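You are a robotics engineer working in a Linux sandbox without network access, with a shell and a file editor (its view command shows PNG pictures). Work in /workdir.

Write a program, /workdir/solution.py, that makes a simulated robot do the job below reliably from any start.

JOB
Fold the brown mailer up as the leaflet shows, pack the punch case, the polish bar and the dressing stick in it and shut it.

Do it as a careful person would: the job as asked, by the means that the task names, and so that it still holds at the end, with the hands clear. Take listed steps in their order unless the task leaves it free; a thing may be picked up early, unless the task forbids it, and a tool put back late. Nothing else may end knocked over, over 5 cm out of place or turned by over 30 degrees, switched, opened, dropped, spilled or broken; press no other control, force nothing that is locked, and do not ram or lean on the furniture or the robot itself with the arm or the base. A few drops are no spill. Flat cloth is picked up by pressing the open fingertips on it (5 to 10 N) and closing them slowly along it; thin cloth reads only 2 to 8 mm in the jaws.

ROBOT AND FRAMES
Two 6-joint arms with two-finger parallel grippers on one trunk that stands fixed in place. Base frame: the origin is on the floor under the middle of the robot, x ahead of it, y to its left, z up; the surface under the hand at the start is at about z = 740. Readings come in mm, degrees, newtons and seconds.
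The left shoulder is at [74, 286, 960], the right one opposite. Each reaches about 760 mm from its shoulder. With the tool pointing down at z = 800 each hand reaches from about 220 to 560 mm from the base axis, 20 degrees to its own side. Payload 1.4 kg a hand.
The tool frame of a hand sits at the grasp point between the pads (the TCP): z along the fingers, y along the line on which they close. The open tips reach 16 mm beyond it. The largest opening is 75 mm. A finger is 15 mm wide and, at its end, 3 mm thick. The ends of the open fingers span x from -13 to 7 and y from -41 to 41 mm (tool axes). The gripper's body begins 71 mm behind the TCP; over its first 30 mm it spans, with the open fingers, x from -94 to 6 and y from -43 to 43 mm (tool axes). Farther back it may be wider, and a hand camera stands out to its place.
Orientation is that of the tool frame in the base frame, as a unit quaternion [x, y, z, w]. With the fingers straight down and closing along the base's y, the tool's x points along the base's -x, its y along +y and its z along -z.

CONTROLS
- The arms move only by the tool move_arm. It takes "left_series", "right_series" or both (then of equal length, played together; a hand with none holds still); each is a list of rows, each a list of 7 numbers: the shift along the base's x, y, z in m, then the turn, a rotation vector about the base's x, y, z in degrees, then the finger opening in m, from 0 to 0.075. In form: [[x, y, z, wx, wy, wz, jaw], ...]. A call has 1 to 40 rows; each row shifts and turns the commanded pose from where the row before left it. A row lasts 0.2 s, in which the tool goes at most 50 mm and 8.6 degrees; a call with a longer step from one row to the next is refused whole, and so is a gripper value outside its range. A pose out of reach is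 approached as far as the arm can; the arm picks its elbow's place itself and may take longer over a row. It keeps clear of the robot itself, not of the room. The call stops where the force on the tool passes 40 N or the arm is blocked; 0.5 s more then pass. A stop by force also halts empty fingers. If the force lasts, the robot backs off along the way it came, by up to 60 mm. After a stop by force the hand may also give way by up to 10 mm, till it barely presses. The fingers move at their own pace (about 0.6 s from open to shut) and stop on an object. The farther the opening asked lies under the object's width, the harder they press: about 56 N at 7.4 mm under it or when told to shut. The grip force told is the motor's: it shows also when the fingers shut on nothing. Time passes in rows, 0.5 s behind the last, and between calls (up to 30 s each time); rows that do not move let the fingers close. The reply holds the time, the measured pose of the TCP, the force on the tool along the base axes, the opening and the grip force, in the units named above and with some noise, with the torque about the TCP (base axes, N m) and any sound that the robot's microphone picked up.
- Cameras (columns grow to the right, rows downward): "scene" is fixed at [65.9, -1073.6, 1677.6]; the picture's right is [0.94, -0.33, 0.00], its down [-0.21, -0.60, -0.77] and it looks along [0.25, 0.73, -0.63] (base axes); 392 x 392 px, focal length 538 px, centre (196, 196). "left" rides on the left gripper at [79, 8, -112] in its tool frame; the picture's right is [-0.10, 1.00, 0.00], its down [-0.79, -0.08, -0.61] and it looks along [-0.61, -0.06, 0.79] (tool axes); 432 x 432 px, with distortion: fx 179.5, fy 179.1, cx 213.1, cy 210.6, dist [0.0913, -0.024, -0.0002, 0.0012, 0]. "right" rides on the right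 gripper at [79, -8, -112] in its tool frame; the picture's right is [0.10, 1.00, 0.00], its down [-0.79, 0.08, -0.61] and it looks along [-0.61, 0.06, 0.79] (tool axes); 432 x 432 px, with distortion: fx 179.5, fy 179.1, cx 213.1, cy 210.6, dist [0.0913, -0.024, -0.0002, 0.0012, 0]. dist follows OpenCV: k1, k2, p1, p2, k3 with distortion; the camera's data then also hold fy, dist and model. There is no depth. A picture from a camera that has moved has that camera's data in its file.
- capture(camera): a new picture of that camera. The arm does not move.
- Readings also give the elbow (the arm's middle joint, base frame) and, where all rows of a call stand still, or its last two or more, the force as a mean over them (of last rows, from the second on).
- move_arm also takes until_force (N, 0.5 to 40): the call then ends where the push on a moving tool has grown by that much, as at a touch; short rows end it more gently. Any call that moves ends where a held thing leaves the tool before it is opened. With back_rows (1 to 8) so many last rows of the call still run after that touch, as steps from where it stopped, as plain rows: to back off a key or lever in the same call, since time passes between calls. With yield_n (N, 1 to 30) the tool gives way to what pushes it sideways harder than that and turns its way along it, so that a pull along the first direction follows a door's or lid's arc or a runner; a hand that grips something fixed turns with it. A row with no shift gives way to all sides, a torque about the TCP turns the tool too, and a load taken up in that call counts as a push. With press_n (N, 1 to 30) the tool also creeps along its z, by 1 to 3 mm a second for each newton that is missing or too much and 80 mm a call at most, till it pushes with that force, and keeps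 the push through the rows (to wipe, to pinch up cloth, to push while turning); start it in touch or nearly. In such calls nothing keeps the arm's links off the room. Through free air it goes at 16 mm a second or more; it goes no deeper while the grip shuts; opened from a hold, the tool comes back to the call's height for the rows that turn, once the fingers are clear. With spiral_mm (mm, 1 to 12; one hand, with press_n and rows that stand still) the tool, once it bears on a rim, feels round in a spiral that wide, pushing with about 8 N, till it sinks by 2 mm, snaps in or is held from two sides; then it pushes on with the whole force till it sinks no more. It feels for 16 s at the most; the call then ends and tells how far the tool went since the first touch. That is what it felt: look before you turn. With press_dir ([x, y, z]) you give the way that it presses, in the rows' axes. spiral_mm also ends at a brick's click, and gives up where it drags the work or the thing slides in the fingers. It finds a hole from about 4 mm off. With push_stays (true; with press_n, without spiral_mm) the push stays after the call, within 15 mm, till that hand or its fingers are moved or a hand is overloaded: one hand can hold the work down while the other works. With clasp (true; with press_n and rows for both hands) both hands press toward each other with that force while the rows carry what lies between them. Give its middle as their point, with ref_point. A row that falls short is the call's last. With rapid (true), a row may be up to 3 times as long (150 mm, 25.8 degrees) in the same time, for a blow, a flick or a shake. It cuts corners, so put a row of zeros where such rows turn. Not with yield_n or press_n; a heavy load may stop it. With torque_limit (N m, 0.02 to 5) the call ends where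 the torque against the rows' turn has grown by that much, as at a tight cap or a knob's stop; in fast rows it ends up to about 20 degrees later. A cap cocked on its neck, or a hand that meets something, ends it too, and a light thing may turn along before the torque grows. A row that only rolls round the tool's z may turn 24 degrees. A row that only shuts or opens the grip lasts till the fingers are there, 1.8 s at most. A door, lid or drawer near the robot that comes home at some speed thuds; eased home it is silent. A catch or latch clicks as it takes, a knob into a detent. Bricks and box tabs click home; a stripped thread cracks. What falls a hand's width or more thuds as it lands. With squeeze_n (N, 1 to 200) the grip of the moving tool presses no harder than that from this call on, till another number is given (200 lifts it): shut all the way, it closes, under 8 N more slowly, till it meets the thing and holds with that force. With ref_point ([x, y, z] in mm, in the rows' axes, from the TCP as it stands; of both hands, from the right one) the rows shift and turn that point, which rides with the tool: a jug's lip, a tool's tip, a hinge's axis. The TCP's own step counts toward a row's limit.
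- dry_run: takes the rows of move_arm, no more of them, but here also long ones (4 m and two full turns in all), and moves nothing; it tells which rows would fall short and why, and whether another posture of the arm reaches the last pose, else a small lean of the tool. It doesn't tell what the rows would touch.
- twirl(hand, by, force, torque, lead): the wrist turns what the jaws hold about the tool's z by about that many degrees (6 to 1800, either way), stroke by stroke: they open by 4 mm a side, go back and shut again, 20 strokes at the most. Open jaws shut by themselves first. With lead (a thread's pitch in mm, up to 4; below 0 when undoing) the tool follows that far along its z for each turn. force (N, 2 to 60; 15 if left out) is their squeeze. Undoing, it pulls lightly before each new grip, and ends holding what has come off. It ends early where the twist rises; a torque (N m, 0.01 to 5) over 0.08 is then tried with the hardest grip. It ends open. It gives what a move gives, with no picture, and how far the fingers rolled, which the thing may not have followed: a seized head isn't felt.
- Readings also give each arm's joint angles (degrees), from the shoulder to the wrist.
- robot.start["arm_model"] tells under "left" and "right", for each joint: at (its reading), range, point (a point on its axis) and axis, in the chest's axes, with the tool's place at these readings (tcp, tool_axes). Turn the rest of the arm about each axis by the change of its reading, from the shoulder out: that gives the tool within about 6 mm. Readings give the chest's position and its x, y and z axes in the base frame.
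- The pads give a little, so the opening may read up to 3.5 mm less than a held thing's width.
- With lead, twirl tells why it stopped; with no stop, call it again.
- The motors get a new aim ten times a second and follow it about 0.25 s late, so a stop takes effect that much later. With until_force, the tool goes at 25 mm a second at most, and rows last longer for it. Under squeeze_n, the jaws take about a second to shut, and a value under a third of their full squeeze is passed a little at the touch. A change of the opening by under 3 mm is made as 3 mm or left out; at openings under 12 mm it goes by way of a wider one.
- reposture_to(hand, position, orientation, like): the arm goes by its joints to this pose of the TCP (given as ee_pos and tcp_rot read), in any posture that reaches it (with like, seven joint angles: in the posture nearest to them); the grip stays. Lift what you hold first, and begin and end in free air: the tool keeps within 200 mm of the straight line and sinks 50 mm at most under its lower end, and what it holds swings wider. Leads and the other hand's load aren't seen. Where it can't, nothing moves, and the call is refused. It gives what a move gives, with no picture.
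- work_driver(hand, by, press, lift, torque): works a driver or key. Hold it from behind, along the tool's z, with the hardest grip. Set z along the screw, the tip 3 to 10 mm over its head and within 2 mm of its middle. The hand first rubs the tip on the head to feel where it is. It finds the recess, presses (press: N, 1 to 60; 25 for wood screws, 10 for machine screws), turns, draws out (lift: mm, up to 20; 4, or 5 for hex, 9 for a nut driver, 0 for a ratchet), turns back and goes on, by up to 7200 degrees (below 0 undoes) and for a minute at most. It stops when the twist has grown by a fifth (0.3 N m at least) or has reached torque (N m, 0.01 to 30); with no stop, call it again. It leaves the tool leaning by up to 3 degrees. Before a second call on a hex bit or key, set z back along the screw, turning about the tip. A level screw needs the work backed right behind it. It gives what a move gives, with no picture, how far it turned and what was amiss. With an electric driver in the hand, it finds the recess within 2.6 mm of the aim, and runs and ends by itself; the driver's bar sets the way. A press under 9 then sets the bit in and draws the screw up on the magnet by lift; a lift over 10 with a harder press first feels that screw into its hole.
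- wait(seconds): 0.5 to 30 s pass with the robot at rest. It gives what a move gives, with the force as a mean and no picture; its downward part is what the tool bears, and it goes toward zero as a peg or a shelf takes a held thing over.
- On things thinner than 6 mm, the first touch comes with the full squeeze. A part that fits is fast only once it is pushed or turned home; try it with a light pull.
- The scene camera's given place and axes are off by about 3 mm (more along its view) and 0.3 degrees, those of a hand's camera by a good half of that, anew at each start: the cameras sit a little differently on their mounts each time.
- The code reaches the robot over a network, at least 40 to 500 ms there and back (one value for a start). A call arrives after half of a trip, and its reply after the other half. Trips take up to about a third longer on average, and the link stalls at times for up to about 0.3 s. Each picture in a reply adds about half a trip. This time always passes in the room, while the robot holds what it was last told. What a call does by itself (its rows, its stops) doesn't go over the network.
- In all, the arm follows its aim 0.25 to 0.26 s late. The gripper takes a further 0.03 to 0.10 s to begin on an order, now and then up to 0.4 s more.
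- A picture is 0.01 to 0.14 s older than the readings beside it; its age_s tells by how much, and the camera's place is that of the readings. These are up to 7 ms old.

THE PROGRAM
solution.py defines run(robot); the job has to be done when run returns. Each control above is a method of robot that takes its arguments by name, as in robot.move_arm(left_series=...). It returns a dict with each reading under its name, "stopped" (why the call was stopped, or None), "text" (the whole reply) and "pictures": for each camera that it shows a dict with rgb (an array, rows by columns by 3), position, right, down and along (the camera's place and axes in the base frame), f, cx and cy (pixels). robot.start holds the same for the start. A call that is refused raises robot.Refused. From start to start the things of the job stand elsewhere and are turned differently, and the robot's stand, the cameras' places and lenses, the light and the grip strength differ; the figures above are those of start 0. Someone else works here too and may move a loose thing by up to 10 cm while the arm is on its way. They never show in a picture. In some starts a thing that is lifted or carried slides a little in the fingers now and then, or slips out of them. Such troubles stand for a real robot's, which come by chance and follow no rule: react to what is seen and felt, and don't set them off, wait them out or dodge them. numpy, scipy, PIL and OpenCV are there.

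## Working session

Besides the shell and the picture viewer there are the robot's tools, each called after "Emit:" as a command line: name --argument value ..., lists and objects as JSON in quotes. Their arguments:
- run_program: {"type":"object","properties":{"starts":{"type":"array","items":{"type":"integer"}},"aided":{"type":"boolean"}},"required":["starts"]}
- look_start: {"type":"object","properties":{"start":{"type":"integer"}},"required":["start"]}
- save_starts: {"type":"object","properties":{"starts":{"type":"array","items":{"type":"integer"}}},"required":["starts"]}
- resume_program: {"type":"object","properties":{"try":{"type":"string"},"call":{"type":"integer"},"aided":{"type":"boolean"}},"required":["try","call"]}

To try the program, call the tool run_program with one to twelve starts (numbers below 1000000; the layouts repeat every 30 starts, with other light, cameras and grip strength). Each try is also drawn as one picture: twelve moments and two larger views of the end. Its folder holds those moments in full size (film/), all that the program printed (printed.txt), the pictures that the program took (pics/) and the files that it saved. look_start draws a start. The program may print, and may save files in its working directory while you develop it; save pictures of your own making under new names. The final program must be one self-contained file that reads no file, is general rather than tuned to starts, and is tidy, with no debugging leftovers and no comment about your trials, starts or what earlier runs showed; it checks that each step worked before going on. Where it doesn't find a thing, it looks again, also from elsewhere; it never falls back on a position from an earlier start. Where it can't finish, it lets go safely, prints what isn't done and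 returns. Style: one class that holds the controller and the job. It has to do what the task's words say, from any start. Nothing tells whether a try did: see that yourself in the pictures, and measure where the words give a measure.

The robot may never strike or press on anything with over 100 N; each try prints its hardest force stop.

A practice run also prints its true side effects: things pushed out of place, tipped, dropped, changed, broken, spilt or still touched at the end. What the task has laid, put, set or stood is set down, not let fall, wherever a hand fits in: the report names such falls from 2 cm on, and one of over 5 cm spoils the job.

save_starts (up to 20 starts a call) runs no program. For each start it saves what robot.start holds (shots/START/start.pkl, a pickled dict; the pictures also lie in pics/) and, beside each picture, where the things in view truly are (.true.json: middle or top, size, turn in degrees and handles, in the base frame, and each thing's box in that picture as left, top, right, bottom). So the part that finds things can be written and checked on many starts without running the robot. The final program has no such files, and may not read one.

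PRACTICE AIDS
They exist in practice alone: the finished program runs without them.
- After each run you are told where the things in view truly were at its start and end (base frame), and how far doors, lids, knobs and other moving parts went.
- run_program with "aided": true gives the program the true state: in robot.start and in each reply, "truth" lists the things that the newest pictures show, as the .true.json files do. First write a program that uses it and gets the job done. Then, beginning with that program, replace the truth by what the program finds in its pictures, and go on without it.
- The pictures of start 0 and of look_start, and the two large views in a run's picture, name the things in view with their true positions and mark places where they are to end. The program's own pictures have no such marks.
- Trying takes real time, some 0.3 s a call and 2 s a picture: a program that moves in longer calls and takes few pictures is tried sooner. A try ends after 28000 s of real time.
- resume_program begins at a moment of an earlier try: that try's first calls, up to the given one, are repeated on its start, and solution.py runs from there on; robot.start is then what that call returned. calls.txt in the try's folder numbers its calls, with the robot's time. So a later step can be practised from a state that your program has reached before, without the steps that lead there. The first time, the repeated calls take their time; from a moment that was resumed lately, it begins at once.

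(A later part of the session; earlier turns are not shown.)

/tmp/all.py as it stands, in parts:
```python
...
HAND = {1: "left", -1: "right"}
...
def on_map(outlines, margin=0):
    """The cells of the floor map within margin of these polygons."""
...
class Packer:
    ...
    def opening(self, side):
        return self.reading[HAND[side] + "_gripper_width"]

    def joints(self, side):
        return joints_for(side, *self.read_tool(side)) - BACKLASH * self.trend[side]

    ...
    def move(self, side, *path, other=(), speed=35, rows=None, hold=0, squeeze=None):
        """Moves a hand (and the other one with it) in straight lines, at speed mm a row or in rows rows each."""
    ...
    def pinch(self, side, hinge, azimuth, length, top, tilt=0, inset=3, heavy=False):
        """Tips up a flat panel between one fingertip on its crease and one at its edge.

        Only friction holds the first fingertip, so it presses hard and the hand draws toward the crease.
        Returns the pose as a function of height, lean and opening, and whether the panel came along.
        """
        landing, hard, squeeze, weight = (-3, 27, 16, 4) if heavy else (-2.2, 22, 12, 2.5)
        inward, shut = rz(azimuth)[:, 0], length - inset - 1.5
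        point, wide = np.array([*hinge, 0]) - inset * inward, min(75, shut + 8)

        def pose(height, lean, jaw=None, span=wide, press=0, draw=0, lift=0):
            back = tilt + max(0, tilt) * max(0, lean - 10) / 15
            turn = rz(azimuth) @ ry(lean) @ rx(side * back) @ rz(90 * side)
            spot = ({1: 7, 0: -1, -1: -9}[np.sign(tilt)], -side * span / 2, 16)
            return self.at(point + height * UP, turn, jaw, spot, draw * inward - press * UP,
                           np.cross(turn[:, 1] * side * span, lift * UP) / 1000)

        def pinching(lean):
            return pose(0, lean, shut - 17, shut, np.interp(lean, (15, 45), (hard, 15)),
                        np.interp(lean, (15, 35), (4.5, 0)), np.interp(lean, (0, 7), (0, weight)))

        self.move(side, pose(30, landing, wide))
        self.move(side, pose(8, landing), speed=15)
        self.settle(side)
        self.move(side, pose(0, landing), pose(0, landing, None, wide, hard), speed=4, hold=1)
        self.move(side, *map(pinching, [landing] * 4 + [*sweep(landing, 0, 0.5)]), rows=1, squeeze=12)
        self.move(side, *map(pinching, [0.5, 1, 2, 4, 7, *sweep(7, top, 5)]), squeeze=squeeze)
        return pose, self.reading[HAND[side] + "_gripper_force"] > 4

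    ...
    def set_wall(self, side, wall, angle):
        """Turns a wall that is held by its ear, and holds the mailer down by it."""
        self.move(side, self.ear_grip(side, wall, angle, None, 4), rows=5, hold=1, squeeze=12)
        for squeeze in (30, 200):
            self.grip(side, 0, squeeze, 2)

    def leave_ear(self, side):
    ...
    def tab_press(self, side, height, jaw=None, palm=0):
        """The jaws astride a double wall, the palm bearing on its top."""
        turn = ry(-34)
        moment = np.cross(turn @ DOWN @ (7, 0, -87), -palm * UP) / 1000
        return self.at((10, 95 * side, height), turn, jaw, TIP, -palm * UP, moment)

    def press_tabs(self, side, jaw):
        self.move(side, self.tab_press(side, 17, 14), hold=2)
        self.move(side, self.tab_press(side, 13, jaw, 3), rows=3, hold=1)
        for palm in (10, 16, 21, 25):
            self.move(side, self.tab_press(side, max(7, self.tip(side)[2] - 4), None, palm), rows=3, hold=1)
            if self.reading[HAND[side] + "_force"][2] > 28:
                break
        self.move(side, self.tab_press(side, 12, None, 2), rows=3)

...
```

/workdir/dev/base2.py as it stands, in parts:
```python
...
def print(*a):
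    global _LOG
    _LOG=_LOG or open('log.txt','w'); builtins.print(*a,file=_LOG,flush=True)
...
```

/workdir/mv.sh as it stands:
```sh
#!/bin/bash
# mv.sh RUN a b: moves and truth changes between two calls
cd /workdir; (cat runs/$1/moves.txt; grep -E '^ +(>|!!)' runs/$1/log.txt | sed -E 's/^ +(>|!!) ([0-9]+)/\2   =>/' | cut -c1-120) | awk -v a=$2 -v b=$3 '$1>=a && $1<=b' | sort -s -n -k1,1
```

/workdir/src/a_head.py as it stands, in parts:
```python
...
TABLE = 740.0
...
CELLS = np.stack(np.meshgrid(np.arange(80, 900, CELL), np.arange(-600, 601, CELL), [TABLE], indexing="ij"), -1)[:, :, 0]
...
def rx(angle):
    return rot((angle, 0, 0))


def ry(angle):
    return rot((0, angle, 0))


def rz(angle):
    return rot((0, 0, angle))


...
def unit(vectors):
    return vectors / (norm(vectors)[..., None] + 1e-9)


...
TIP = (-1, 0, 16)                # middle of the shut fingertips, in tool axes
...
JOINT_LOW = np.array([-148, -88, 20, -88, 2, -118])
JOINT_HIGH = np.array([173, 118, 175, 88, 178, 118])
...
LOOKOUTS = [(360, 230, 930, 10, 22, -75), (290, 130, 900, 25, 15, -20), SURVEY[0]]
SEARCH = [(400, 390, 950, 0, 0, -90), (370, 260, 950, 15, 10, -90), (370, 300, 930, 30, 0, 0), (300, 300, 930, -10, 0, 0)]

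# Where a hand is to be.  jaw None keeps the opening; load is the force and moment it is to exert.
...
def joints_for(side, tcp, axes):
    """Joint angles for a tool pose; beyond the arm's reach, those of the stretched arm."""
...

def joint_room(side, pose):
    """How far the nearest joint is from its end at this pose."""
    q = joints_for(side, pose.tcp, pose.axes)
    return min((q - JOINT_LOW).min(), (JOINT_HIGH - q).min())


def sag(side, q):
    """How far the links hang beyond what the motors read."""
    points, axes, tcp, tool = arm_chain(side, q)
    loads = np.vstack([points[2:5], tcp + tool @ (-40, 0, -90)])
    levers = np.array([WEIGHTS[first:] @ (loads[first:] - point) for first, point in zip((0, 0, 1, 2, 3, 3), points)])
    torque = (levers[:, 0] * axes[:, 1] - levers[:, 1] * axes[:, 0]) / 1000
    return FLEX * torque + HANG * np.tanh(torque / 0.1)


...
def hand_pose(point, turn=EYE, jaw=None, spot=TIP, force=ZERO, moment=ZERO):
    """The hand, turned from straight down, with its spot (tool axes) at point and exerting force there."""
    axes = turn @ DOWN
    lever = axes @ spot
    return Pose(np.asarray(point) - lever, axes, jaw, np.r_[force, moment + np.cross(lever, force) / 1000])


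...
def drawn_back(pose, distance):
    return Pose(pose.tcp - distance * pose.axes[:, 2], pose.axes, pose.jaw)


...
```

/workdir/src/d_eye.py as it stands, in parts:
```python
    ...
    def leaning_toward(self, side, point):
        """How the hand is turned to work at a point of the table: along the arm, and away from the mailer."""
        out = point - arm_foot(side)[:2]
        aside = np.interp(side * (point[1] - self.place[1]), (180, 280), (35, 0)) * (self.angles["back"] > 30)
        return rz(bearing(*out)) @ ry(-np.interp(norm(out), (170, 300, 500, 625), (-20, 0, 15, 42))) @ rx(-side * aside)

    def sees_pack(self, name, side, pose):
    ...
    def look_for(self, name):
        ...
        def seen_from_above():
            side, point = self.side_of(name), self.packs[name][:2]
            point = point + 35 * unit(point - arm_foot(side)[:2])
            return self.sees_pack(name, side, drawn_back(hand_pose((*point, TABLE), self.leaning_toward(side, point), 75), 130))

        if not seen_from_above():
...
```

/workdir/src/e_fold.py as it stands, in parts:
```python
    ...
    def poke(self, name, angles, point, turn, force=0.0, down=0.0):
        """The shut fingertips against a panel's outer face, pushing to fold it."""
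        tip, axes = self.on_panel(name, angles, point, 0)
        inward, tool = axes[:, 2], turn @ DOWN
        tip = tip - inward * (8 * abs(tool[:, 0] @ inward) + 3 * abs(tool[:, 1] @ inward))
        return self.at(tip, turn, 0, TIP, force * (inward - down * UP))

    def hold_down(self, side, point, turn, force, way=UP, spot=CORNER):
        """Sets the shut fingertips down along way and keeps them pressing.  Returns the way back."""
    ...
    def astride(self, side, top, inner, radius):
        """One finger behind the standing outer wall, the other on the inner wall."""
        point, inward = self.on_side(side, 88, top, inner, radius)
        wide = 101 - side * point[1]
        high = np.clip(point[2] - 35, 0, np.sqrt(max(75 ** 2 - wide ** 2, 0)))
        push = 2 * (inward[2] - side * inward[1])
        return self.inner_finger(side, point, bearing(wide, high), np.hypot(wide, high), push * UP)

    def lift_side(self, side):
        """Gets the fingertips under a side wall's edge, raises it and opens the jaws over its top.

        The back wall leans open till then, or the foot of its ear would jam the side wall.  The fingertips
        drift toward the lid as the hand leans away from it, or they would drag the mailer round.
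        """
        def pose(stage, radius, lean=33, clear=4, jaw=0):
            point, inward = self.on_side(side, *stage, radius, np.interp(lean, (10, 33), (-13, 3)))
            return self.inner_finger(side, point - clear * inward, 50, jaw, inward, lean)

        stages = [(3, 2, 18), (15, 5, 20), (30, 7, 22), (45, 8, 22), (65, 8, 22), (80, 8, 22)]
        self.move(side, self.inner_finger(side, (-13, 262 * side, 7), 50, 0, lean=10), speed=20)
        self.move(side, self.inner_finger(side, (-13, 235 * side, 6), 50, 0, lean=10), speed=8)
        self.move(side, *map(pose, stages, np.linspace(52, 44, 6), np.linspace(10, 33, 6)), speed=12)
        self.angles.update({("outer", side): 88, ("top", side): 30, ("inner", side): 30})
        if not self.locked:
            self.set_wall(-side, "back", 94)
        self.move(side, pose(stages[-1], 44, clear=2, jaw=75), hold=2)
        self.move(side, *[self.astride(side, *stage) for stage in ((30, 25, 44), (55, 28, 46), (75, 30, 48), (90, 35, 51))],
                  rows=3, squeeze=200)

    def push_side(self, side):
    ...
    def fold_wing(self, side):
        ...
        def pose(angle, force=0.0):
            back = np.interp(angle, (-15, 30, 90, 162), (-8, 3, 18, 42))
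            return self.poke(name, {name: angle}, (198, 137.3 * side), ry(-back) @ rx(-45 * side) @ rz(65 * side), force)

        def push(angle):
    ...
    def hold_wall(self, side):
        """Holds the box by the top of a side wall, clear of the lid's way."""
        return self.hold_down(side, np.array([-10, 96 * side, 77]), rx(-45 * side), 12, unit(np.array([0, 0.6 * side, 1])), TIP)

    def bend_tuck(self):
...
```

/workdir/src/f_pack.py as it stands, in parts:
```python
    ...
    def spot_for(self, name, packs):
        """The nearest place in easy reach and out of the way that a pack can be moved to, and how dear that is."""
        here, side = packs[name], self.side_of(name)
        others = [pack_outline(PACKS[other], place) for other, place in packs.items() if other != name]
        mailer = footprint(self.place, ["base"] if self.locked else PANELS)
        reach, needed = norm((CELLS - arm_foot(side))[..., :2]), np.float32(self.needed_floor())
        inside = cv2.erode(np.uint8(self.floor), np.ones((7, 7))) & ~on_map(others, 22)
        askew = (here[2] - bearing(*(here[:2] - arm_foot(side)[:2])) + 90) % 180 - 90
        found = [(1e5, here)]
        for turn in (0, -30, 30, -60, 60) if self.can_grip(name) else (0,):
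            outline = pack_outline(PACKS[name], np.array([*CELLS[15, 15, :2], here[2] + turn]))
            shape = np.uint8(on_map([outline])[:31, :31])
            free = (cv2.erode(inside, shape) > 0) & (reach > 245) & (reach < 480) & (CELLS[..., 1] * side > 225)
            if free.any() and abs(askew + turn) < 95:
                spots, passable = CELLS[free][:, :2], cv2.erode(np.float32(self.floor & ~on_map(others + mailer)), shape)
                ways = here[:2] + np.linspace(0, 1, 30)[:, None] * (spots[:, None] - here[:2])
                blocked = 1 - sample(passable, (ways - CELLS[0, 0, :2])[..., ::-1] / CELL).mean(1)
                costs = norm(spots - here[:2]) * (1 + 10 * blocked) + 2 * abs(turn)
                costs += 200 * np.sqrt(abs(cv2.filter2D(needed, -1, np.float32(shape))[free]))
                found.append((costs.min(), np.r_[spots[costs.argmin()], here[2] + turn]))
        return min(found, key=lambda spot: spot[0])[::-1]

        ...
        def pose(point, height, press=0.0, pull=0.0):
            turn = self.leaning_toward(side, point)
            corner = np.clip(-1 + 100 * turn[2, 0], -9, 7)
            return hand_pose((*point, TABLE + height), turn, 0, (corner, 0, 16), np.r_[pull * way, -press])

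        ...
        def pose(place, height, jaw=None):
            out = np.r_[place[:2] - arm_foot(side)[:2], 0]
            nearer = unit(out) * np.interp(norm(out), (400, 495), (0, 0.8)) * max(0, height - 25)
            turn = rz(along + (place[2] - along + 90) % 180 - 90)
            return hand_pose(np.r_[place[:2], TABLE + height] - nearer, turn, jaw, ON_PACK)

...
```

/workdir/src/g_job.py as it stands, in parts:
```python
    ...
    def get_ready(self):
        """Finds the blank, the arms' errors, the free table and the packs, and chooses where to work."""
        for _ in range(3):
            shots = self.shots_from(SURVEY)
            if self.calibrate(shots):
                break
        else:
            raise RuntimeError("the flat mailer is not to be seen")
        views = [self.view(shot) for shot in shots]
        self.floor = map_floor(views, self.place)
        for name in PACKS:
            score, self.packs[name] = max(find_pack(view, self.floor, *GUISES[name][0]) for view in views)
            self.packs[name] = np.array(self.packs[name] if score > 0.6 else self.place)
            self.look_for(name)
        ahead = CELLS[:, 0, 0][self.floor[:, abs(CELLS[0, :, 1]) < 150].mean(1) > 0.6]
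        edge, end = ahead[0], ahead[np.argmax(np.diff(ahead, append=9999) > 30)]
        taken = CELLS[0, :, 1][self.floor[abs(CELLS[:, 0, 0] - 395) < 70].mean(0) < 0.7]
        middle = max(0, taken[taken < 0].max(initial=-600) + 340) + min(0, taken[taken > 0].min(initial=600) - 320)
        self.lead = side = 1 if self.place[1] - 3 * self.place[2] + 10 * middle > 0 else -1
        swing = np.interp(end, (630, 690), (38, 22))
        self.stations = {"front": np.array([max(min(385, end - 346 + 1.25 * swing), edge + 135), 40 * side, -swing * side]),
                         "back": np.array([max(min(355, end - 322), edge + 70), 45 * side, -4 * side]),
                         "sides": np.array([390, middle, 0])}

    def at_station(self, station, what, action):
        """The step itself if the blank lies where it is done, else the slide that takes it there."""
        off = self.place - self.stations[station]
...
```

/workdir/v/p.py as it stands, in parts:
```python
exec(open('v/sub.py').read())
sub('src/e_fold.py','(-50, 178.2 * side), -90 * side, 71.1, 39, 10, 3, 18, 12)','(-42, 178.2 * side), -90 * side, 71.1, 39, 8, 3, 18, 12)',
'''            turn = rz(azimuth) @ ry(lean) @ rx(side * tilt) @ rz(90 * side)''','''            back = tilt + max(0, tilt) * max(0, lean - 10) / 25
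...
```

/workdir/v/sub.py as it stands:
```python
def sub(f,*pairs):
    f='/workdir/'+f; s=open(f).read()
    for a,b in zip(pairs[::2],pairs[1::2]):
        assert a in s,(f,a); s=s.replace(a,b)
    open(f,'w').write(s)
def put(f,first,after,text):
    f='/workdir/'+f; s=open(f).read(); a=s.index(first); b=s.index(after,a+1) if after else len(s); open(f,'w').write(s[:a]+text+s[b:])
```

View /tmp/a.png

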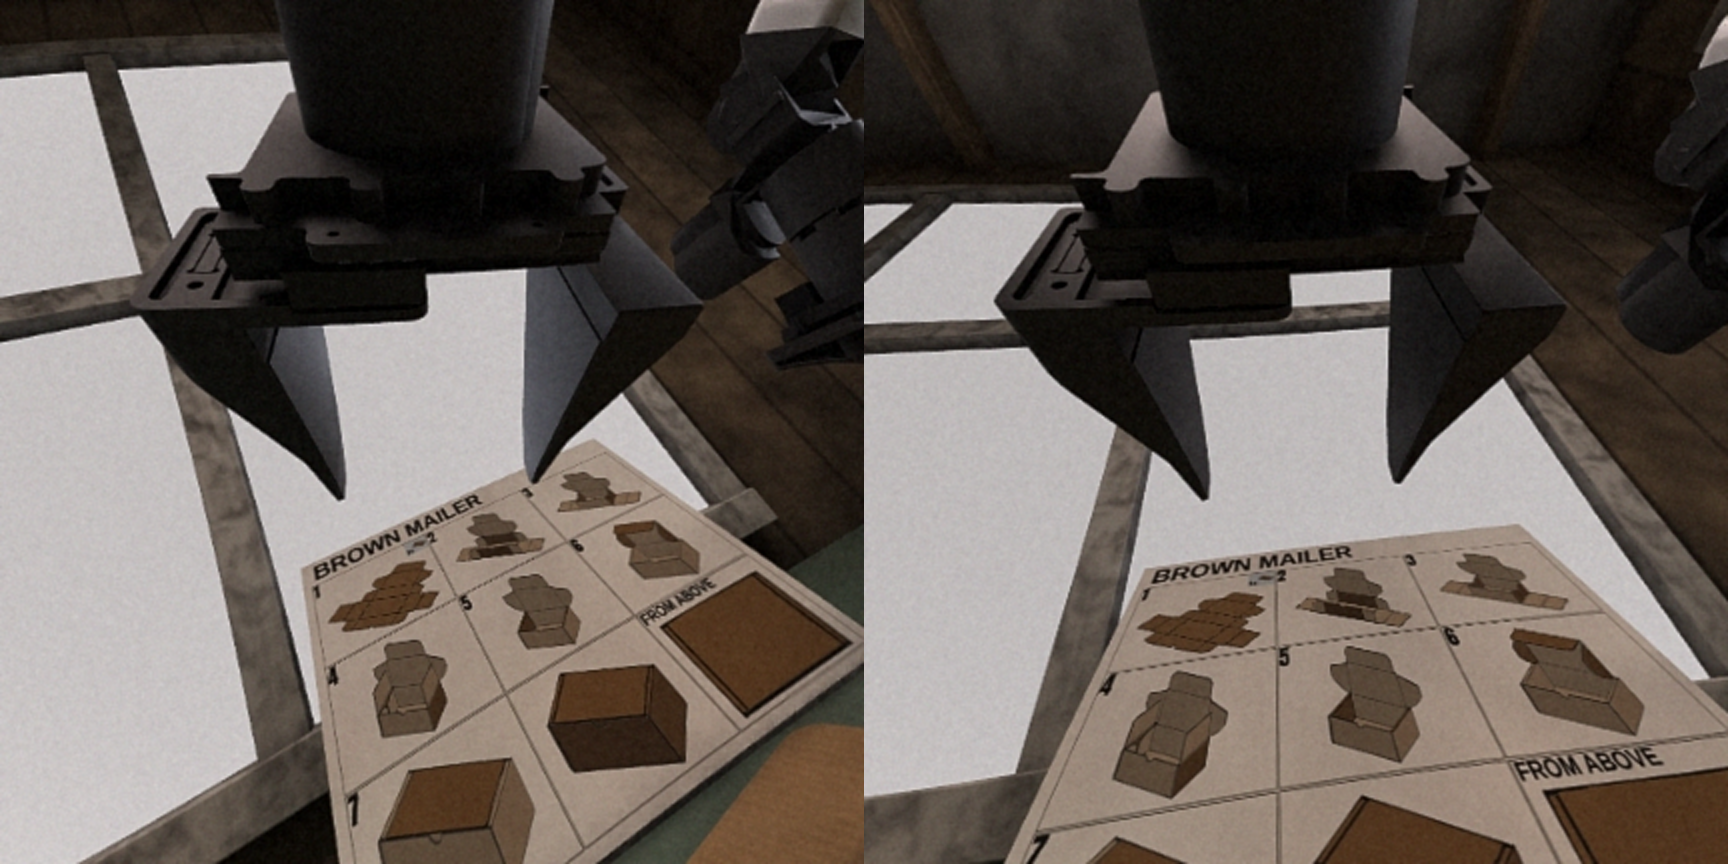

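```bash
cd /workdir && ./mv.sh 123_start66 181 196 | cut -c1-170; ./mv.sh 123_start66 204 212 | cut -c1-170;  grep -E "^ +look" runs/123_start66/log.txt | sed -n '7,10p' | cut -c1-150; echo; ./mv.sh 123_start68 364 387 | cut -c1-130; echo; ./mv.sh 123_start76 428 441 | cut -c1-130
```

```text
182 raise_back:1088 r at[90 -117 90] e[1.1 -1. 0.2] r[0 0 0] F[-9 -3 0] j75.0/0
183 pinch:969 r at[100 -125 29] e[-1.4 0.9 -0.7] r[0 0 0] F[-3 0 2] j70.0/0
184 pinch:970 r at[100 -125 7] e[0.1 0.5 -0.1] r[0 0 0] F[-1 0 1] j70.0/0
185 pinch:972 r at[100 -125 -1] e[0.2 1.9 -3.5] r[0 0 -1] F[-5 1 25] j69.3/0
186 pinch:973 r at[96 -125 0] e[-2. 2.6 -5.1] r[1 1 0] F[8 0 23] j61.0/13
187 pinch:974 r at[81 -125 27] e[-2.8 0. -1. ] r[0 0 0] F[-2 2 19] j60.9/15
187   => back=62 rbaea=-10
188 raise_back:1095 l at[90 160 61] e[-1.2 0.4 0.4] r[0 0 0] F[-5 -1 2] j36.0/0
189 raise_back:1096 l at[84 131 48] e[-1.5 0.2 -1.2] r[0 0 0] F[2 1 0] j36.0/0
190 grip:791 l at[84 131 48] e[-2.6 -0.4 -0.9] r[0 0 0] F[0 0 0] j2.1/50
190   => back=58 lbaea=4 rbaea=-5 m=[365 -47   6]
190   => ['stopped in row 1 (right hand): the force on the tool passed its limit at 40 N (the readings are from after th
191 grip:791 l at[82 130 47] e[-0.1 0.3 0.1] r[0 0 0] F[1 0 0] j27.1/1
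191   => back=39 lbaea=-1 lwi=5 rbaea=0 rou=4 m=[354 -55  11] tilt=5
192 let_go:1637 l at[98 210 86] e[-0.7 -0.8 -0.7] r[0 0 0] F[-6 -2 1] j27.1/0
192   => back=26 lwi=1 rou=0 tilt=4
193 grip:791 r at[79 -124 29] e[3.6 0.4 6.8] r[0 -2 0] F[-1 0 3] j74.7/0
193   => tilt=6
194 let_go:1637 r at[2 -119 75] e[-3. -0.6 -7.7] r[0 1 0] F[3 0 -4] j74.8/0
194   => front=79 m=[328 -49   2]
195 both_to:810 l at[30 232 190] e[-0.8 -0.1 -0.2] r[0 0 0] F[2 1 1] j74.7/0 r at[1 -147 190] e[-3.5 0. -6.9] r[1 0 0] F[0 0 -1] j74.8/0
195   => m=[334 -49   2] tilt=24
196 both_to:810 l at[23 272 190] e[-1.3 -0.4 -1.1] r[0 0 0] F[2 0 0] j74.7/0 r at[-12 -186 190] e[-1.6 -0.4 -1. ] r[0 1 0] F[2 0 1] j74.8/0
196   => tilt=24
204   => tilt=24
205 carry_to:1018 r at[-24 -40 167] e[-0.3 -0.9 -1.2] r[0 0 0] F[-6 -5 -2] j49.9/0
205   => tilt=24
206 carry_to:1019 r at[-39 -40 94] e[0.3 1.2 -0.4] r[0 0 0] F[1 -1 2] j49.9/0
206   => tilt=24
207 grip:791 r at[-39 -40 94] e[0. 0.3 -1. ] r[0 0 0] F[1 0 1] j2.4/50
207   => tilt=24
208 carry_to:1023 r at[-32 -40 92] e[-0.2 0. 0. ] r[0 0 0] F[-4 1 0] j2.4/50
208   => front=88 m=[376 -40  24] tilt=25
209 grip:791 r at[-32 -40 92] e[-0.3 0.7 0.2] r[0 0 0] F[0 0 0] j30.4/0
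209   => tilt=25
210 carry_to:1026 r at[-65 -158 164] e[0.4 1.2 -0.4] r[0 0 0] F[8 0 1] j50.5/0
210   => m=[376 -25  22] tilt=26
211 both_to:810 l at[101 207 190] e[0.6 -0.2 -0.7] r[0 0 0] F[-2 0 1] j74.7/0 r at[-58 -138 190] e[0.2 0.9 0.6] r[0 0 0] F[5 -2 0] j74.5/0
211   => tilt=26
212 both_to:810 l at[108 247 190] e[-1.2 1. -0.1] r[0 0 0] F[3 0 1] j74.7/0 r at[-84 -171 190] e[-1.3 0.2 0. ] r[0 0 0] F[1 0 1] j74.5/0
212   => tilt=26
   look [357.8 -43.5   4.4] off truth [ 1.1 -1.2 -0.3] at [358 -43   4]  
   look [323.1 -47.2   1.9] off truth [-4.6 -0.6 -0.8] at [323 -47   2]  
   look [363.4 -25.5  21.8] off truth [-6.1 -3.3 -0.9] at [363 -25  22]  
   look [357.1 -43.1   4.7] off truth [-5.6 -0.9  0. ] at [357 -43   5]  

364 lift_side:1205 r at[1 -76 46] e[0.9 -1.8 -2.6] r[0 0 0] F[4 1 0] j53.3/0
364   => rou=88 rto=93 rin=41
365   => rto=69 rin=110
365   => ['stopped in row 14 (right hand): the held thing left the tool; the commanded pose is now the measured one']
366 roll_side:1229 r at[0 -96 20] e[5. 6.8 3.3] r[2 -1 0] F[-1 2 3] j11.1/2
367 grip:791 r at[0 -96 20] e[5.1 5.8 3.4] r[2 -1 -1] F[1 2 2] j8.9/52
368 press_tabs:1261 r at[10 -95 17] e[-0.3 4.5 0.4] r[1 0 0] F[-4 -2 1] j13.7/0
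368   => m=[378   6  -2]
369 press_tabs:1262 r at[10 -95 13] e[1.3 3.2 3.6] r[0 0 0] F[-2 0 7] j10.4/4
369   => lbaea=93
370 press_tabs:1264 r at[10 -95 13] e[1.5 2.7 2. ] r[0 -1 0] F[-2 0 11] j10.4/4
371 press_tabs:1264 r at[10 -95 11] e[1. 2.2 3.2] r[0 0 0] F[-4 0 19] j10.4/4
372 press_tabs:1264 r at[10 -95 10] e[0.4 1.4 3. ] r[0 0 0] F[-1 1 23] j10.4/4
373 press_tabs:1264 r at[10 -95 9] e[-1.7 -0.5 -0.3] r[0 0 0] F[-3 -1 27] j10.4/3
374 press_tabs:1267 r at[10 -95 12] e[2.2 3.3 2.9] r[1 -1 0] F[-3 0 4] j10.4/4
375 grip:791 r at[10 -95 12] e[2.3 3.1 3.1] r[1 -1 0] F[0 1 0] j8.5/42
376 press_tabs:1261 r at[10 -95 17] e[2.3 2.8 0.7] r[1 0 0] F[1 1 -2] j13.7/0
377 press_tabs:1262 r at[10 -95 13] e[2.5 2.4 1.7] r[0 0 0] F[-1 0 4] j9.6/2
377   => rto=75 rin=105
378 press_tabs:1264 r at[10 -95 11] e[2.3 1.9 2.8] r[0 0 0] F[-1 0 12] j9.6/2
378   => rto=80 rin=100
378   => ['heard: click, click']
379 press_tabs:1264 r at[10 -95 9] e[2.1 1.4 3. ] r[0 -1 0] F[-2 0 18] j9.6/2
379   => rto=83 rin=98
380 press_tabs:1264 r at[10 -95 9] e[1.9 0.9 2.6] r[0 -1 0] F[-2 -1 24] j9.6/2
380   => rto=90 rin=90
381 press_tabs:1264 r at[10 -95 7] e[-1.7 -2.1 -0.9] r[-1 0 0] F[-2 0 27] j9.6/2
382 press_tabs:1267 r at[10 -95 12] e[3.1 2.1 1.3] r[0 -1 0] F[-1 1 -1] j9.6/1
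383 grip:791 r at[10 -95 12] e[3.2 3.1 1.1] r[1 -1 0] F[1 2 0] j29.6/0
384 roll_side:1243 r at[-46 -95 95] e[-0.8 -2.7 -2.2] r[0 0 0] F[0 -1 -3] j29.6/0
385 grip:791 l at[22 96 40] e[-11.1 5.2 -8.9] r[1 3 -1] F[0 -1 2] j40.0/0
385   => lbaea=88
386 leave_ear:1161 l at[-19 96 84] e[0.6 -0.7 -1.4] r[0 0 0] F[3 -2 -2] j40.0/0
387 both_to:810 l at[-19 190 190] e[-3.4 0.1 -2. ] r[0 1 -1] F[-1 0 0] j75.1/0 r at[-18 -190 190] e[-0.8 -1.3 -0.9] r[0 0 0] F[-1 

429 seat_side:1272 r at[-46 -95 100] e[0.6 0.5 0.5] r[0 0 0] F[5 3 0] j40.0/0
430 seat_side:1273 r at[10 -95 22] e[-0.5 1.4 -0.5] r[0 0 0] F[-3 -1 1] j40.0/0
431 settle:788 r at[10 -95 22] e[-0.6 0.5 -0. ] r[0 0 0] F[-2 -1 1] j40.0/0
432 press_tabs:1261 r at[10 -95 17] e[0.5 0.4 0.6] r[0 0 0] F[-1 1 1] j14.0/0
433 press_tabs:1262 r at[10 -95 13] e[0.2 0.1 3.1] r[0 0 0] F[-2 -1 7] j8.6/46
434 press_tabs:1264 r at[10 -95 12] e[-0.8 0.2 2.4] r[0 0 0] F[-5 -3 13] j8.6/47
435 press_tabs:1264 r at[10 -95 10] e[-1.5 -0. 3.1] r[0 0 0] F[-3 0 19] j8.6/46
436 press_tabs:1264 r at[10 -95 10] e[-2.7 -0.7 2.4] r[-1 0 0] F[-6 -1 24] j8.6/47
437 press_tabs:1264 r at[10 -95 8] e[-6.4 -2.9 -1.2] r[-1 0 0] F[-5 1 26] j8.6/47
438 press_tabs:1267 r at[10 -95 12] e[1.1 0.4 4.1] r[0 -1 0] F[-2 -1 3] j8.6/47
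439 grip:791 r at[10 -95 12] e[-0.6 -0.7 3.3] r[-1 -1 0] F[-1 0 0] j29.5/0
439   => rto=88
440 seat_side:1277 r at[-46 -95 100] e[0.5 -0.8 0.2] r[0 0 0] F[2 2 -2] j39.6/0
441 both_to:810 l at[-25 194 190] e[-0.2 0.3 -0.4] r[0 0 0] F[-3 0 -1] j75.1/0 r at[-22 -186 190] e[-1.8 0. -1.7] r[0 0 0] F[-2 1 
```

```bash
cd /workdir && for r in runs/119_* runs/123_*; do echo -n "${r: -7} "; grep press_tabs $r/moves.txt | awk '{split($2,a,":"); if(!(first)) first=a[2]; if(a[2]==first+1) printf "%s ", $NF}' | cut -c1-120; echo; done
```

```text
start58 j9.7/3 j9.4/1 j9.7/0 

start59 j9.7/0 j9.5/2 j9.7/1 

start60 j12.2/32 j11.8/30 j12.2/19 j33.8/52 j34.2/52 j34.2/53 j34.2/50 j33.8/48 j33.8/48 j12.2/28 j12.2/29 j12.2/22 j11.8/20 j11

start61 j10.1/4 j9.6/1 j9.6/1 

start62 j12.8/0 j9.0/22 j9.6/1 j9.6/1 

start63 j10.1/4 j9.4/3 j9.4/1 

start64 j9.9/2 j10.2/5 j9.3/2 j9.6/1 

start65 j12.5/3 j9.6/2 j9.6/1 

start66 j9.4/5 j10.2/4 j9.8/1 

start68 j10.4/4 j9.6/2 j9.6/2 j9.6/1 

start69 j9.8/1 j9.5/2 j10.0/1 

start70 j10.0/1 j9.5/2 j9.8/0 

start72 j9.4/2 j9.4/2 j9.8/1 

start74 j10.2/2 j9.2/3 j9.6/1 

start75 j9.4/2 j9.4/3 j9.5/1 

start76 j9.2/6 j9.5/3 j8.6/46 

start79 j9.0/19 j9.3/2 j9.6/1 

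start90 j9.9/2 j9.5/3 j9.5/0 
```

```bash
cd /workdir && python3 - <<'EOF'
exec(open('/workdir/v/sub.py').read())
sub('src/e_fold.py','''    def press_tabs(self, side, jaw):
        self.move(side, self.tab_press(side, 17, 14), hold=2)
        self.move(side, self.tab_press(side, 13, jaw, 3), rows=3, hold=1)
''','''    def press_tabs(self, side, jaw):
        """Presses a double wall down.  The jaws have to guide its halves without holding them fast."""
        for _ in range(3):
            self.move(side, self.tab_press(side, 17, 14), hold=2)
            self.move(side, self.tab_press(side, 13, jaw, 3), rows=3, hold=1)
            if self.opening(side) < 11.5 and self.grip_force(side) < 25:
                break
''','self.reading[HAND[side] + "_gripper_force"] > 4','self.grip_force(side) > 4',
'''        """Turns a wall that is held by its ear, and holds the mailer down by it."""
''','''        """Turns a wall that is held by its ear, and holds the mailer down by it.

        The grip is firmed in two steps, as the gripper may leave out a single small one.
        """
''')
sub('src/c_arm.py','''    def joints(self, side):
''','''    def grip_force(self, side):
        return self.reading[HAND[side] + "_gripper_force"]

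    def joints(self, side):
''')
EOF
cat src/*.py > /tmp/all.py; awk 'length>120{print FILENAME":"FNR": "length}' src/*.py; python3 -m pyflakes /tmp/all.py 2>&1 | head; python3 - <<'EOF'
import re,ast
s=open('/tmp/all.py').read(); t=ast.parse(s)
names=[n.name for n in ast.walk(t) if isinstance(n,ast.FunctionDef)]+[x.id for n in t.body if isinstance(n,ast.Assign) for tt in n.targets for x in ast.walk(tt) if isinstance(x,ast.Name)]
print([n for n in set(names) if len(re.findall(r'\b'+n+r'\b',s))<2])
EOF
```

```text
src/a_head.py:99: 122
src/d_eye.py:93: 128
src/e_fold.py:310: 124
src/e_fold.py:415: 121
src/e_fold.py:431: 128
src/f_pack.py:30: 121
src/g_job.py:24: 124
python3.13: No module named pyflakes
['joint_room', '__init__']
```

```bash
cd /workdir && python3 - <<'EOF'
exec(open('/workdir/v/sub.py').read())
put('src/a_head.py','def joint_room(','def sag(','')
sub('src/a_head.py','''SEARCH = [(400, 390, 950, 0, 0, -90), (370, 260, 950, 15, 10, -90), (370, 300, 930, 30, 0, 0), (300, 300, 930, -10, 0, 0)]
''','''# Poses from which they look for what has gone out of sight.
SEARCH = [(400, 390, 950, 0, 0, -90), (370, 260, 950, 15, 10, -90), (370, 300, 930, 30, 0, 0),
          (300, 300, 930, -10, 0, 0)]
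''')
sub('src/d_eye.py','''            return self.sees_pack(name, side, drawn_back(hand_pose((*point, TABLE), self.leaning_toward(side, point), 75), 130))
''','''            touching = hand_pose((*point, TABLE), self.leaning_toward(side, point), 75)
            return self.sees_pack(name, side, drawn_back(touching, 130))
''')
sub('src/e_fold.py','''        self.move(side, *[self.astride(side, *stage) for stage in ((30, 25, 44), (55, 28, 46), (75, 30, 48), (90, 35, 51))],
                  rows=3, squeeze=200)
''','''        tipping = [(30, 25, 44), (55, 28, 46), (75, 30, 48), (90, 35, 51)]
        self.move(side, *[self.astride(side, *stage) for stage in tipping], rows=3, squeeze=200)
''','''            back = np.interp(angle, (-15, 30, 90, 162), (-8, 3, 18, 42))
            return self.poke(name, {name: angle}, (198, 137.3 * side), ry(-back) @ rx(-45 * side) @ rz(65 * side), force)
''','''            turn = ry(-np.interp(angle, (-15, 30, 90, 162), (-8, 3, 18, 42))) @ rx(-45 * side) @ rz(65 * side)
            return self.poke(name, {name: angle}, (198, 137.3 * side), turn, force)
''','''        return self.hold_down(side, np.array([-10, 96 * side, 77]), rx(-45 * side), 12, unit(np.array([0, 0.6 * side, 1])), TIP)
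''','''        way = unit(np.array([0, 0.6 * side, 1]))
        return self.hold_down(side, np.array([-10, 96 * side, 77]), rx(-45 * side), 12, way, TIP)
''')
sub('src/f_pack.py','''                spots, passable = CELLS[free][:, :2], cv2.erode(np.float32(self.floor & ~on_map(others + mailer)), shape)
''','''                spots = CELLS[free][:, :2]
                passable = cv2.erode(np.float32(self.floor & ~on_map(others + mailer)), shape)
''')
sub('src/g_job.py','''        self.stations = {"front": np.array([max(min(385, end - 346 + 1.25 * swing), edge + 135), 40 * side, -swing * side]),
                         "back": np.array([max(min(355, end - 322), edge + 70), 45 * side, -4 * side]),
                         "sides": np.array([390, middle, 0])}
''','''        self.stations = {
            "front": np.array([max(min(385, end - 346 + 1.25 * swing), edge + 135), 40 * side, -swing * side]),
            "back": np.array([max(min(355, end - 322), edge + 70), 45 * side, -4 * side]),
            "sides": np.array([390, middle, 0]),
        }
''')
EOF
grep -n joint_room dv/*.py v/*.py | head -3; cat >> dv/lib.py <<'EOF'
def joint_room(side, pose):
    q = joints_for(side, pose.tcp, pose.axes)
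    return min((q - JOINT_LOW).min(), (JOINT_HIGH - q).min())
EOF
awk 'length>120{print FILENAME":"FNR": "length}' src/*.py; python3 dv/mock.py 0 -1 | tail -2 | cut -c1-200; ./mk.sh src/*.py dv/dev.py dv/r2.py v/j.py
```

```text
dv/mock.py:15:                note(f'{h[0]} joint',joint_room(side,Pose(p,R.as_matrix()))+1)
v/calord.py:6:for c,q in zip(C,Q): print(c,q,round(joint_room(1,pose_of(c,1))))
v/calsel.py:30:    if joint_room(s,P)<8: return False
shut_lid:1381 r rack/tuck=0
{'move the punch case aside': 1, 'move the dressing stick aside': 2, 'move the polish bar aside': 1, 'take the blank to where I crease the front wall': 1, 'crease the front wall': 1, 'raise the front 
```

Emit:
run_program --starts '[67,71,73,77,78,80,81,82,83,84]' --aided true

```text
start 67: the program ran to its end; ended at 1302 s after 675 calls; force stops 0; side effects: none; picture: runs/125_start67/film.png
truly, at the start (base frame, mm): brown mailer middle [411.0, -13.0, 741.0], turned -62.0 degrees; punch case middle [592.0, 372.0, 748.0], turned -73.0 degrees; brown mailer inside top [414.0, -12.0, 743.0], turned -62.0 degrees; polish bar middle [364.0, -326.0, 748.0], turned 78.0 degrees; dressing stick middle [617.0, -187.0, 748.0], turned -50.0 degrees; brown mailer left front ear middle [271.0, 50.0, 741.0], turned to -0.0 degrees (shut 90.0, open 0.0); brown mailer right front ear middle [384.0, -165.0, 741.0], turned to -0.0 degrees (shut 90.0, open 0.0); brown mailer front wall middle [327.0, -58.0, 741.0], turned to -0.0 degrees (shut 90.0, open 0.0); brown mailer left wall top middle [329.0, 141.0, 741.0], turned to 0.0 degrees (shut 90.0, open 0.0); brown mailer left outer wall middle [348.0, 106.0, 741.0], turned to -0.0 degrees (shut 90.0, open 0.0); brown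 mailer left inner wall middle [311.0, 176.0, 741.0], turned to 0.0 degrees (shut 90.0, open 0.0); brown mailer right outer wall middle [474.0, -133.0, 741.0], turned to -0.0 degrees (shut 90.0, open 0.0); brown mailer left back ear middle [437.0, 138.0, 741.0], turned to 0.0 degrees (shut 90.0, open 0.0); brown mailer right wall top middle [493.0, -168.0, 741.0], turned to 0.0 degrees (shut 90.0, open 0.0); brown mailer right inner wall middle [511.0, -203.0, 741.0], turned to 0.0 degrees (shut 90.0, open 0.0); brown mailer back wall middle [495.0, 31.0, 741.0], turned to -0.0 degrees (shut 90.0, open 0.0)
truly, at the end (base frame, mm): brown mailer right wall top middle [385.0, -109.0, 815.0], turned to 89.7 degrees (shut 90.0, open 0.0); brown mailer left wall top middle [391.0, 81.0, 814.0], turned to 90.6 degrees (shut 90.0, open 0.0); brown mailer right outer wall middle [385.0, -113.0, 778.0], turned to 89.6 degrees (shut 90.0, open 0.0); brown mailer right lid wing middle [387.0, -102.0, 785.0], turned to 89.2 degrees (shut 90.0, open 0.0); brown mailer right inner wall middle [385.0, -105.0, 779.0], turned to 89.8 degrees (shut 90.0, open 0.0); brown mailer left outer wall middle [392.0, 84.0, 778.0], turned to 89.6 degrees (shut 90.0, open 0.0); brown mailer left lid wing middle [393.0, 72.0, 785.0], turned to 92.0 degrees (shut 90.0, open 0.0); brown mailer left inner wall middle [391.0, 77.0, 778.0], turned to 88.9 degrees (shut 90.0, open 0.0); brown mailer lid middle [389.0, -14.0, 812.0], turned to 91.3 degrees (shut 90.0, open 0.0); brown mailer front wall middle [329.0, -12.0, 778.0], turned to 89.3 degrees (shut 90.0, open 0.0); brown mailer tuck flap middle [332.0, -12.0, 777.0], turned to 88.4 degrees (shut 90.0, open 0.0); brown mailer back wall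 middle [447.0, -16.0, 778.0], turned to 91.0 degrees (shut 90.0, open 0.0); scrap tray middle [495.0, -470.0, 755.0], turned -88.0 degrees
truly, parts that move: brown mailer left front ear turns from 90 (shut) to 0 (open) degrees: -0 at the start, -23.2 to 163.7 on the way, 89.5 at the end; brown mailer right front ear turns from 90 (shut) to 0 (open) degrees: -0 at the start, -23.2 to 166.1 on the way, 89.5 at the end; brown mailer front wall turns from 90 (shut) to 0 (open) degrees: -0 at the start, -0 to 147.9 on the way, 89.3 at the end; brown mailer left wall top turns from 90 (shut) to 0 (open) degrees: 0 at the start, -1.1 to 91.2 on the way, 90.6 at the end; brown mailer left outer wall turns from 90 (shut) to 0 (open) degrees: -0 at the start, -0.1 to 89.8 on the way, 89.6 at the end; brown mailer left inner wall turns from 90 (shut) to 0 (open) degrees: 0 at the start, 0 to 103.2 on the way, 88.9 at the end; brown mailer right outer wall turns from 90 (shut) to 0 (open) degrees: -0 at the start, -0.1 to 90.1 on the way, 89.6 at the end; brown mailer left back ear turns from 90 (shut) to 0 (open) degrees: 0 at the start, -36.8 to 164.9 on the way, 89.5 at the end

start 71: the program ran to its end; ended at 1170 s after 598 calls; force stops 0; side effects: none; picture: runs/125_start71/film.png
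truly, at the start (base frame, mm): brown mailer middle [298.0, 42.0, 741.0], turned -111.0 degrees; punch case middle [414.0, 377.0, 748.0], turned -5.0 degrees; brown mailer inside top [302.0, 40.0, 743.0], turned -111.0 degrees; polish bar middle [336.0, -337.0, 748.0], turned 12.0 degrees; dressing stick middle [482.0, -302.0, 748.0], turned -128.0 degrees; brown mailer right lid wing middle [434.0, -133.0, 741.0], turned to 0.0 degrees (shut 90.0, open 0.0); brown mailer right back ear middle [343.0, -106.0, 741.0], turned to 0.0 degrees (shut 90.0, open 0.0); brown mailer left outer wall middle [346.0, 168.0, 741.0], turned to -0.0 degrees (shut 90.0, open 0.0); brown mailer left front ear middle [254.0, 189.0, 741.0], turned to -0.0 degrees (shut 90.0, open 0.0); brown mailer right wall top middle [236.0, -122.0, 741.0], turned to 0.0 degrees (shut 90.0, open 0.0); brown mailer left wall top middle [361.0, 205.0, 741.0], turned to 0.0 degrees (shut 90.0, open 0.0); brown mailer right inner wall middle [222.0, -158.0, 741.0], turned to 0.0 degrees (shut 90.0, open 0.0); brown mailer front wall middle [209.0, 76.0, 741.0], turned to -0.0 degrees (shut 90.0, open 0.0); brown mailer right outer wall middle [250.0, -85.0, 741.0], turned to -0.0 degrees (shut 90.0, open 0.0); brown mailer left back ear middle [430.0, 121.0, 741.0], turned to 0.0 degrees (shut 90.0, open 0.0); brown mailer back wall middle [388.0, 7.0, 741.0], turned to -0.0 degrees (shut 90.0, open 0.0)
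truly, at the end (base frame, mm): brown mailer right wall top middle [394.0, -102.0, 815.0], turned to 89.6 degrees (shut 90.0, open 0.0); brown mailer left wall top middle [389.0, 88.0, 815.0], turned to 89.7 degrees (shut 90.0, open 0.0); brown mailer right outer wall middle [394.0, -105.0, 778.0], turned to 89.6 degrees (shut 90.0, open 0.0); brown mailer right lid wing middle [395.0, -94.0, 785.0], turned to 89.2 degrees (shut 90.0, open 0.0); brown mailer right inner wall middle [394.0, -98.0, 779.0], turned to 89.8 degrees (shut 90.0, open 0.0); brown mailer left outer wall middle [389.0, 92.0, 778.0], turned to 89.6 degrees (shut 90.0, open 0.0); brown mailer left lid wing middle [391.0, 80.0, 785.0], turned to 89.3 degrees (shut 90.0, open 0.0); brown mailer left inner wall middle [389.0, 85.0, 779.0], turned to 89.7 degrees (shut 90.0, open 0.0); brown mailer lid middle [392.0, -7.0, 812.0], turned to 91.3 degrees (shut 90.0, open 0.0); brown mailer front wall middle [332.0, -8.0, 778.0], turned to 89.3 degrees (shut 90.0, open 0.0); brown mailer tuck flap middle [335.0, -8.0, 777.0], turned to 88.4 degrees (shut 90.0, open 0.0); brown mailer back wall middle [450.0, -5.0, 778.0], turned to 91.0 degrees (shut 90.0, open 0.0); scrap tray middle [345.0, -520.0, 755.0], turned -88.0 degrees; leaflet middle [736.0, 44.0, 873.0], turned -91.0 degrees
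truly, parts that move: brown mailer right lid wing turns from 90 (shut) to 0 (open) degrees: 0 at the start, 0 to 168.5 on the way, 89.2 at the end; brown mailer right back ear turns from 90 (shut) to 0 (open) degrees: 0 at the start, -36 to 168.1 on the way, 89.5 at the end; brown mailer left outer wall turns from 90 (shut) to 0 (open) degrees: -0 at the start, -0.1 to 89.8 on the way, 89.6 at the end; brown mailer left front ear turns from 90 (shut) to 0 (open) degrees: -0 at the start, -22.2 to 165.9 on the way, 89.5 at the end; brown mailer right wall top turns from 90 (shut) to 0 (open) degrees: 0 at the start, -1.6 to 91.1 on the way, 89.6 at the end; brown mailer left wall top turns from 90 (shut) to 0 (open) degrees: 0 at the start, -0.9 to 91.9 on the way, 89.7 at the end; brown mailer right inner wall turns from 90 (shut) to 0 (open) degrees: 0 at the start, 0 to 111.2 on the way, 89.8 at the end; brown mailer front wall turns from 90 (shut) to 0 (open) degrees: -0 at the start, -0 to 147.5 on the way, 89.3 at the end

start 73: the program ran to its end; ended at 1397 s after 657 calls; force stops 0; side effects: none; picture: runs/125_start73/film.png
truly, at the start (base frame, mm): brown mailer middle [325.0, 58.0, 741.0], turned -63.0 degrees; punch case middle [437.0, 341.0, 748.0], turned -48.0 degrees; brown mailer inside top [329.0, 60.0, 743.0], turned -63.0 degrees; polish bar middle [485.0, -182.0, 748.0], turned 54.0 degrees; dressing stick middle [390.0, -254.0, 748.0], turned -82.0 degrees; brown mailer left outer wall middle [263.0, 178.0, 741.0], turned to -0.0 degrees (shut 90.0, open 0.0); brown mailer back wall middle [410.0, 102.0, 741.0], turned to -0.0 degrees (shut 90.0, open 0.0); brown mailer left back ear middle [353.0, 209.0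, 741.0], turned to 0.0 degrees (shut 90.0, open 0.0); brown mailer left wall top middle [245.0, 214.0, 741.0], turned to 0.0 degrees (shut 90.0, open 0.0); brown mailer front wall middle [241.0, 15.0, 741.0], turned to -0.0 degrees (shut 90.0, open 0.0); brown mailer left front ear middle [186.0, 123.0, 741.0], turned to -0.0 degrees (shut 90.0, open 0.0); brown mailer right front ear middle [297.0, -93.0, 741.0], turned to -0.0 degrees (shut 90.0, open 0.0); brown mailer left inner wall middle [227.0, 249.0, 741.0], turned to 0.0 degrees (shut 90.0, open 0.0); brown mailer right outer wall middle [387.0, -62.0, 741.0], turned to -0.0 degrees (shut 90.0, open 0.0); brown mailer right wall top middle [406.0, -97.0, 741.0], turned to 0.0 degrees (shut 90.0, open 0.0); brown mailer right inner wall middle [424.0, -132.0, 741.0], turned to 0.0 degrees (shut 90.0, open 0.0)
truly, at the end (base frame, mm): brown mailer left wall top middle [375.0, 95.0, 815.0], turned to 89.8 degrees (shut 90.0, open 0.0); brown mailer right wall top middle [375.0, -95.0, 815.0], turned to 89.5 degrees (shut 90.0, open 0.0); brown mailer left outer wall middle [375.0, 99.0, 778.0], turned to 89.6 degrees (shut 90.0, open 0.0); brown mailer left lid wing middle [377.0, 87.0, 785.0], turned to 90.2 degrees (shut 90.0, open 0.0); brown mailer right outer wall middle [375.0, -99.0, 778.0], turned to 89.6 degrees (shut 90.0, open 0.0); brown mailer right lid wing middle [377.0, -87.0, 785.0], turned to 89.2 degrees (shut 90.0, open 0.0); brown mailer left inner wall middle [375.0, 91.0, 779.0], turned to 89.6 degrees (shut 90.0, open 0.0); brown mailer right inner wall middle [375.0, -91.0, 779.0], turned to 90.0 degrees (shut 90.0, open 0.0); brown mailer lid middle [376.0, 0.0, 812.0], turned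 to 91.3 degrees (shut 90.0, open 0.0); brown mailer front wall middle [316.0, 0.0, 778.0], turned to 89.3 degrees (shut 90.0, open 0.0); brown mailer tuck flap middle [319.0, 0.0, 777.0], turned to 88.4 degrees (shut 90.0, open 0.0); brown mailer back wall middle [434.0, 0.0, 778.0], turned to 91.0 degrees (shut 90.0, open 0.0); scrap tray middle [395.0, -470.0, 755.0], turned -88.0 degrees
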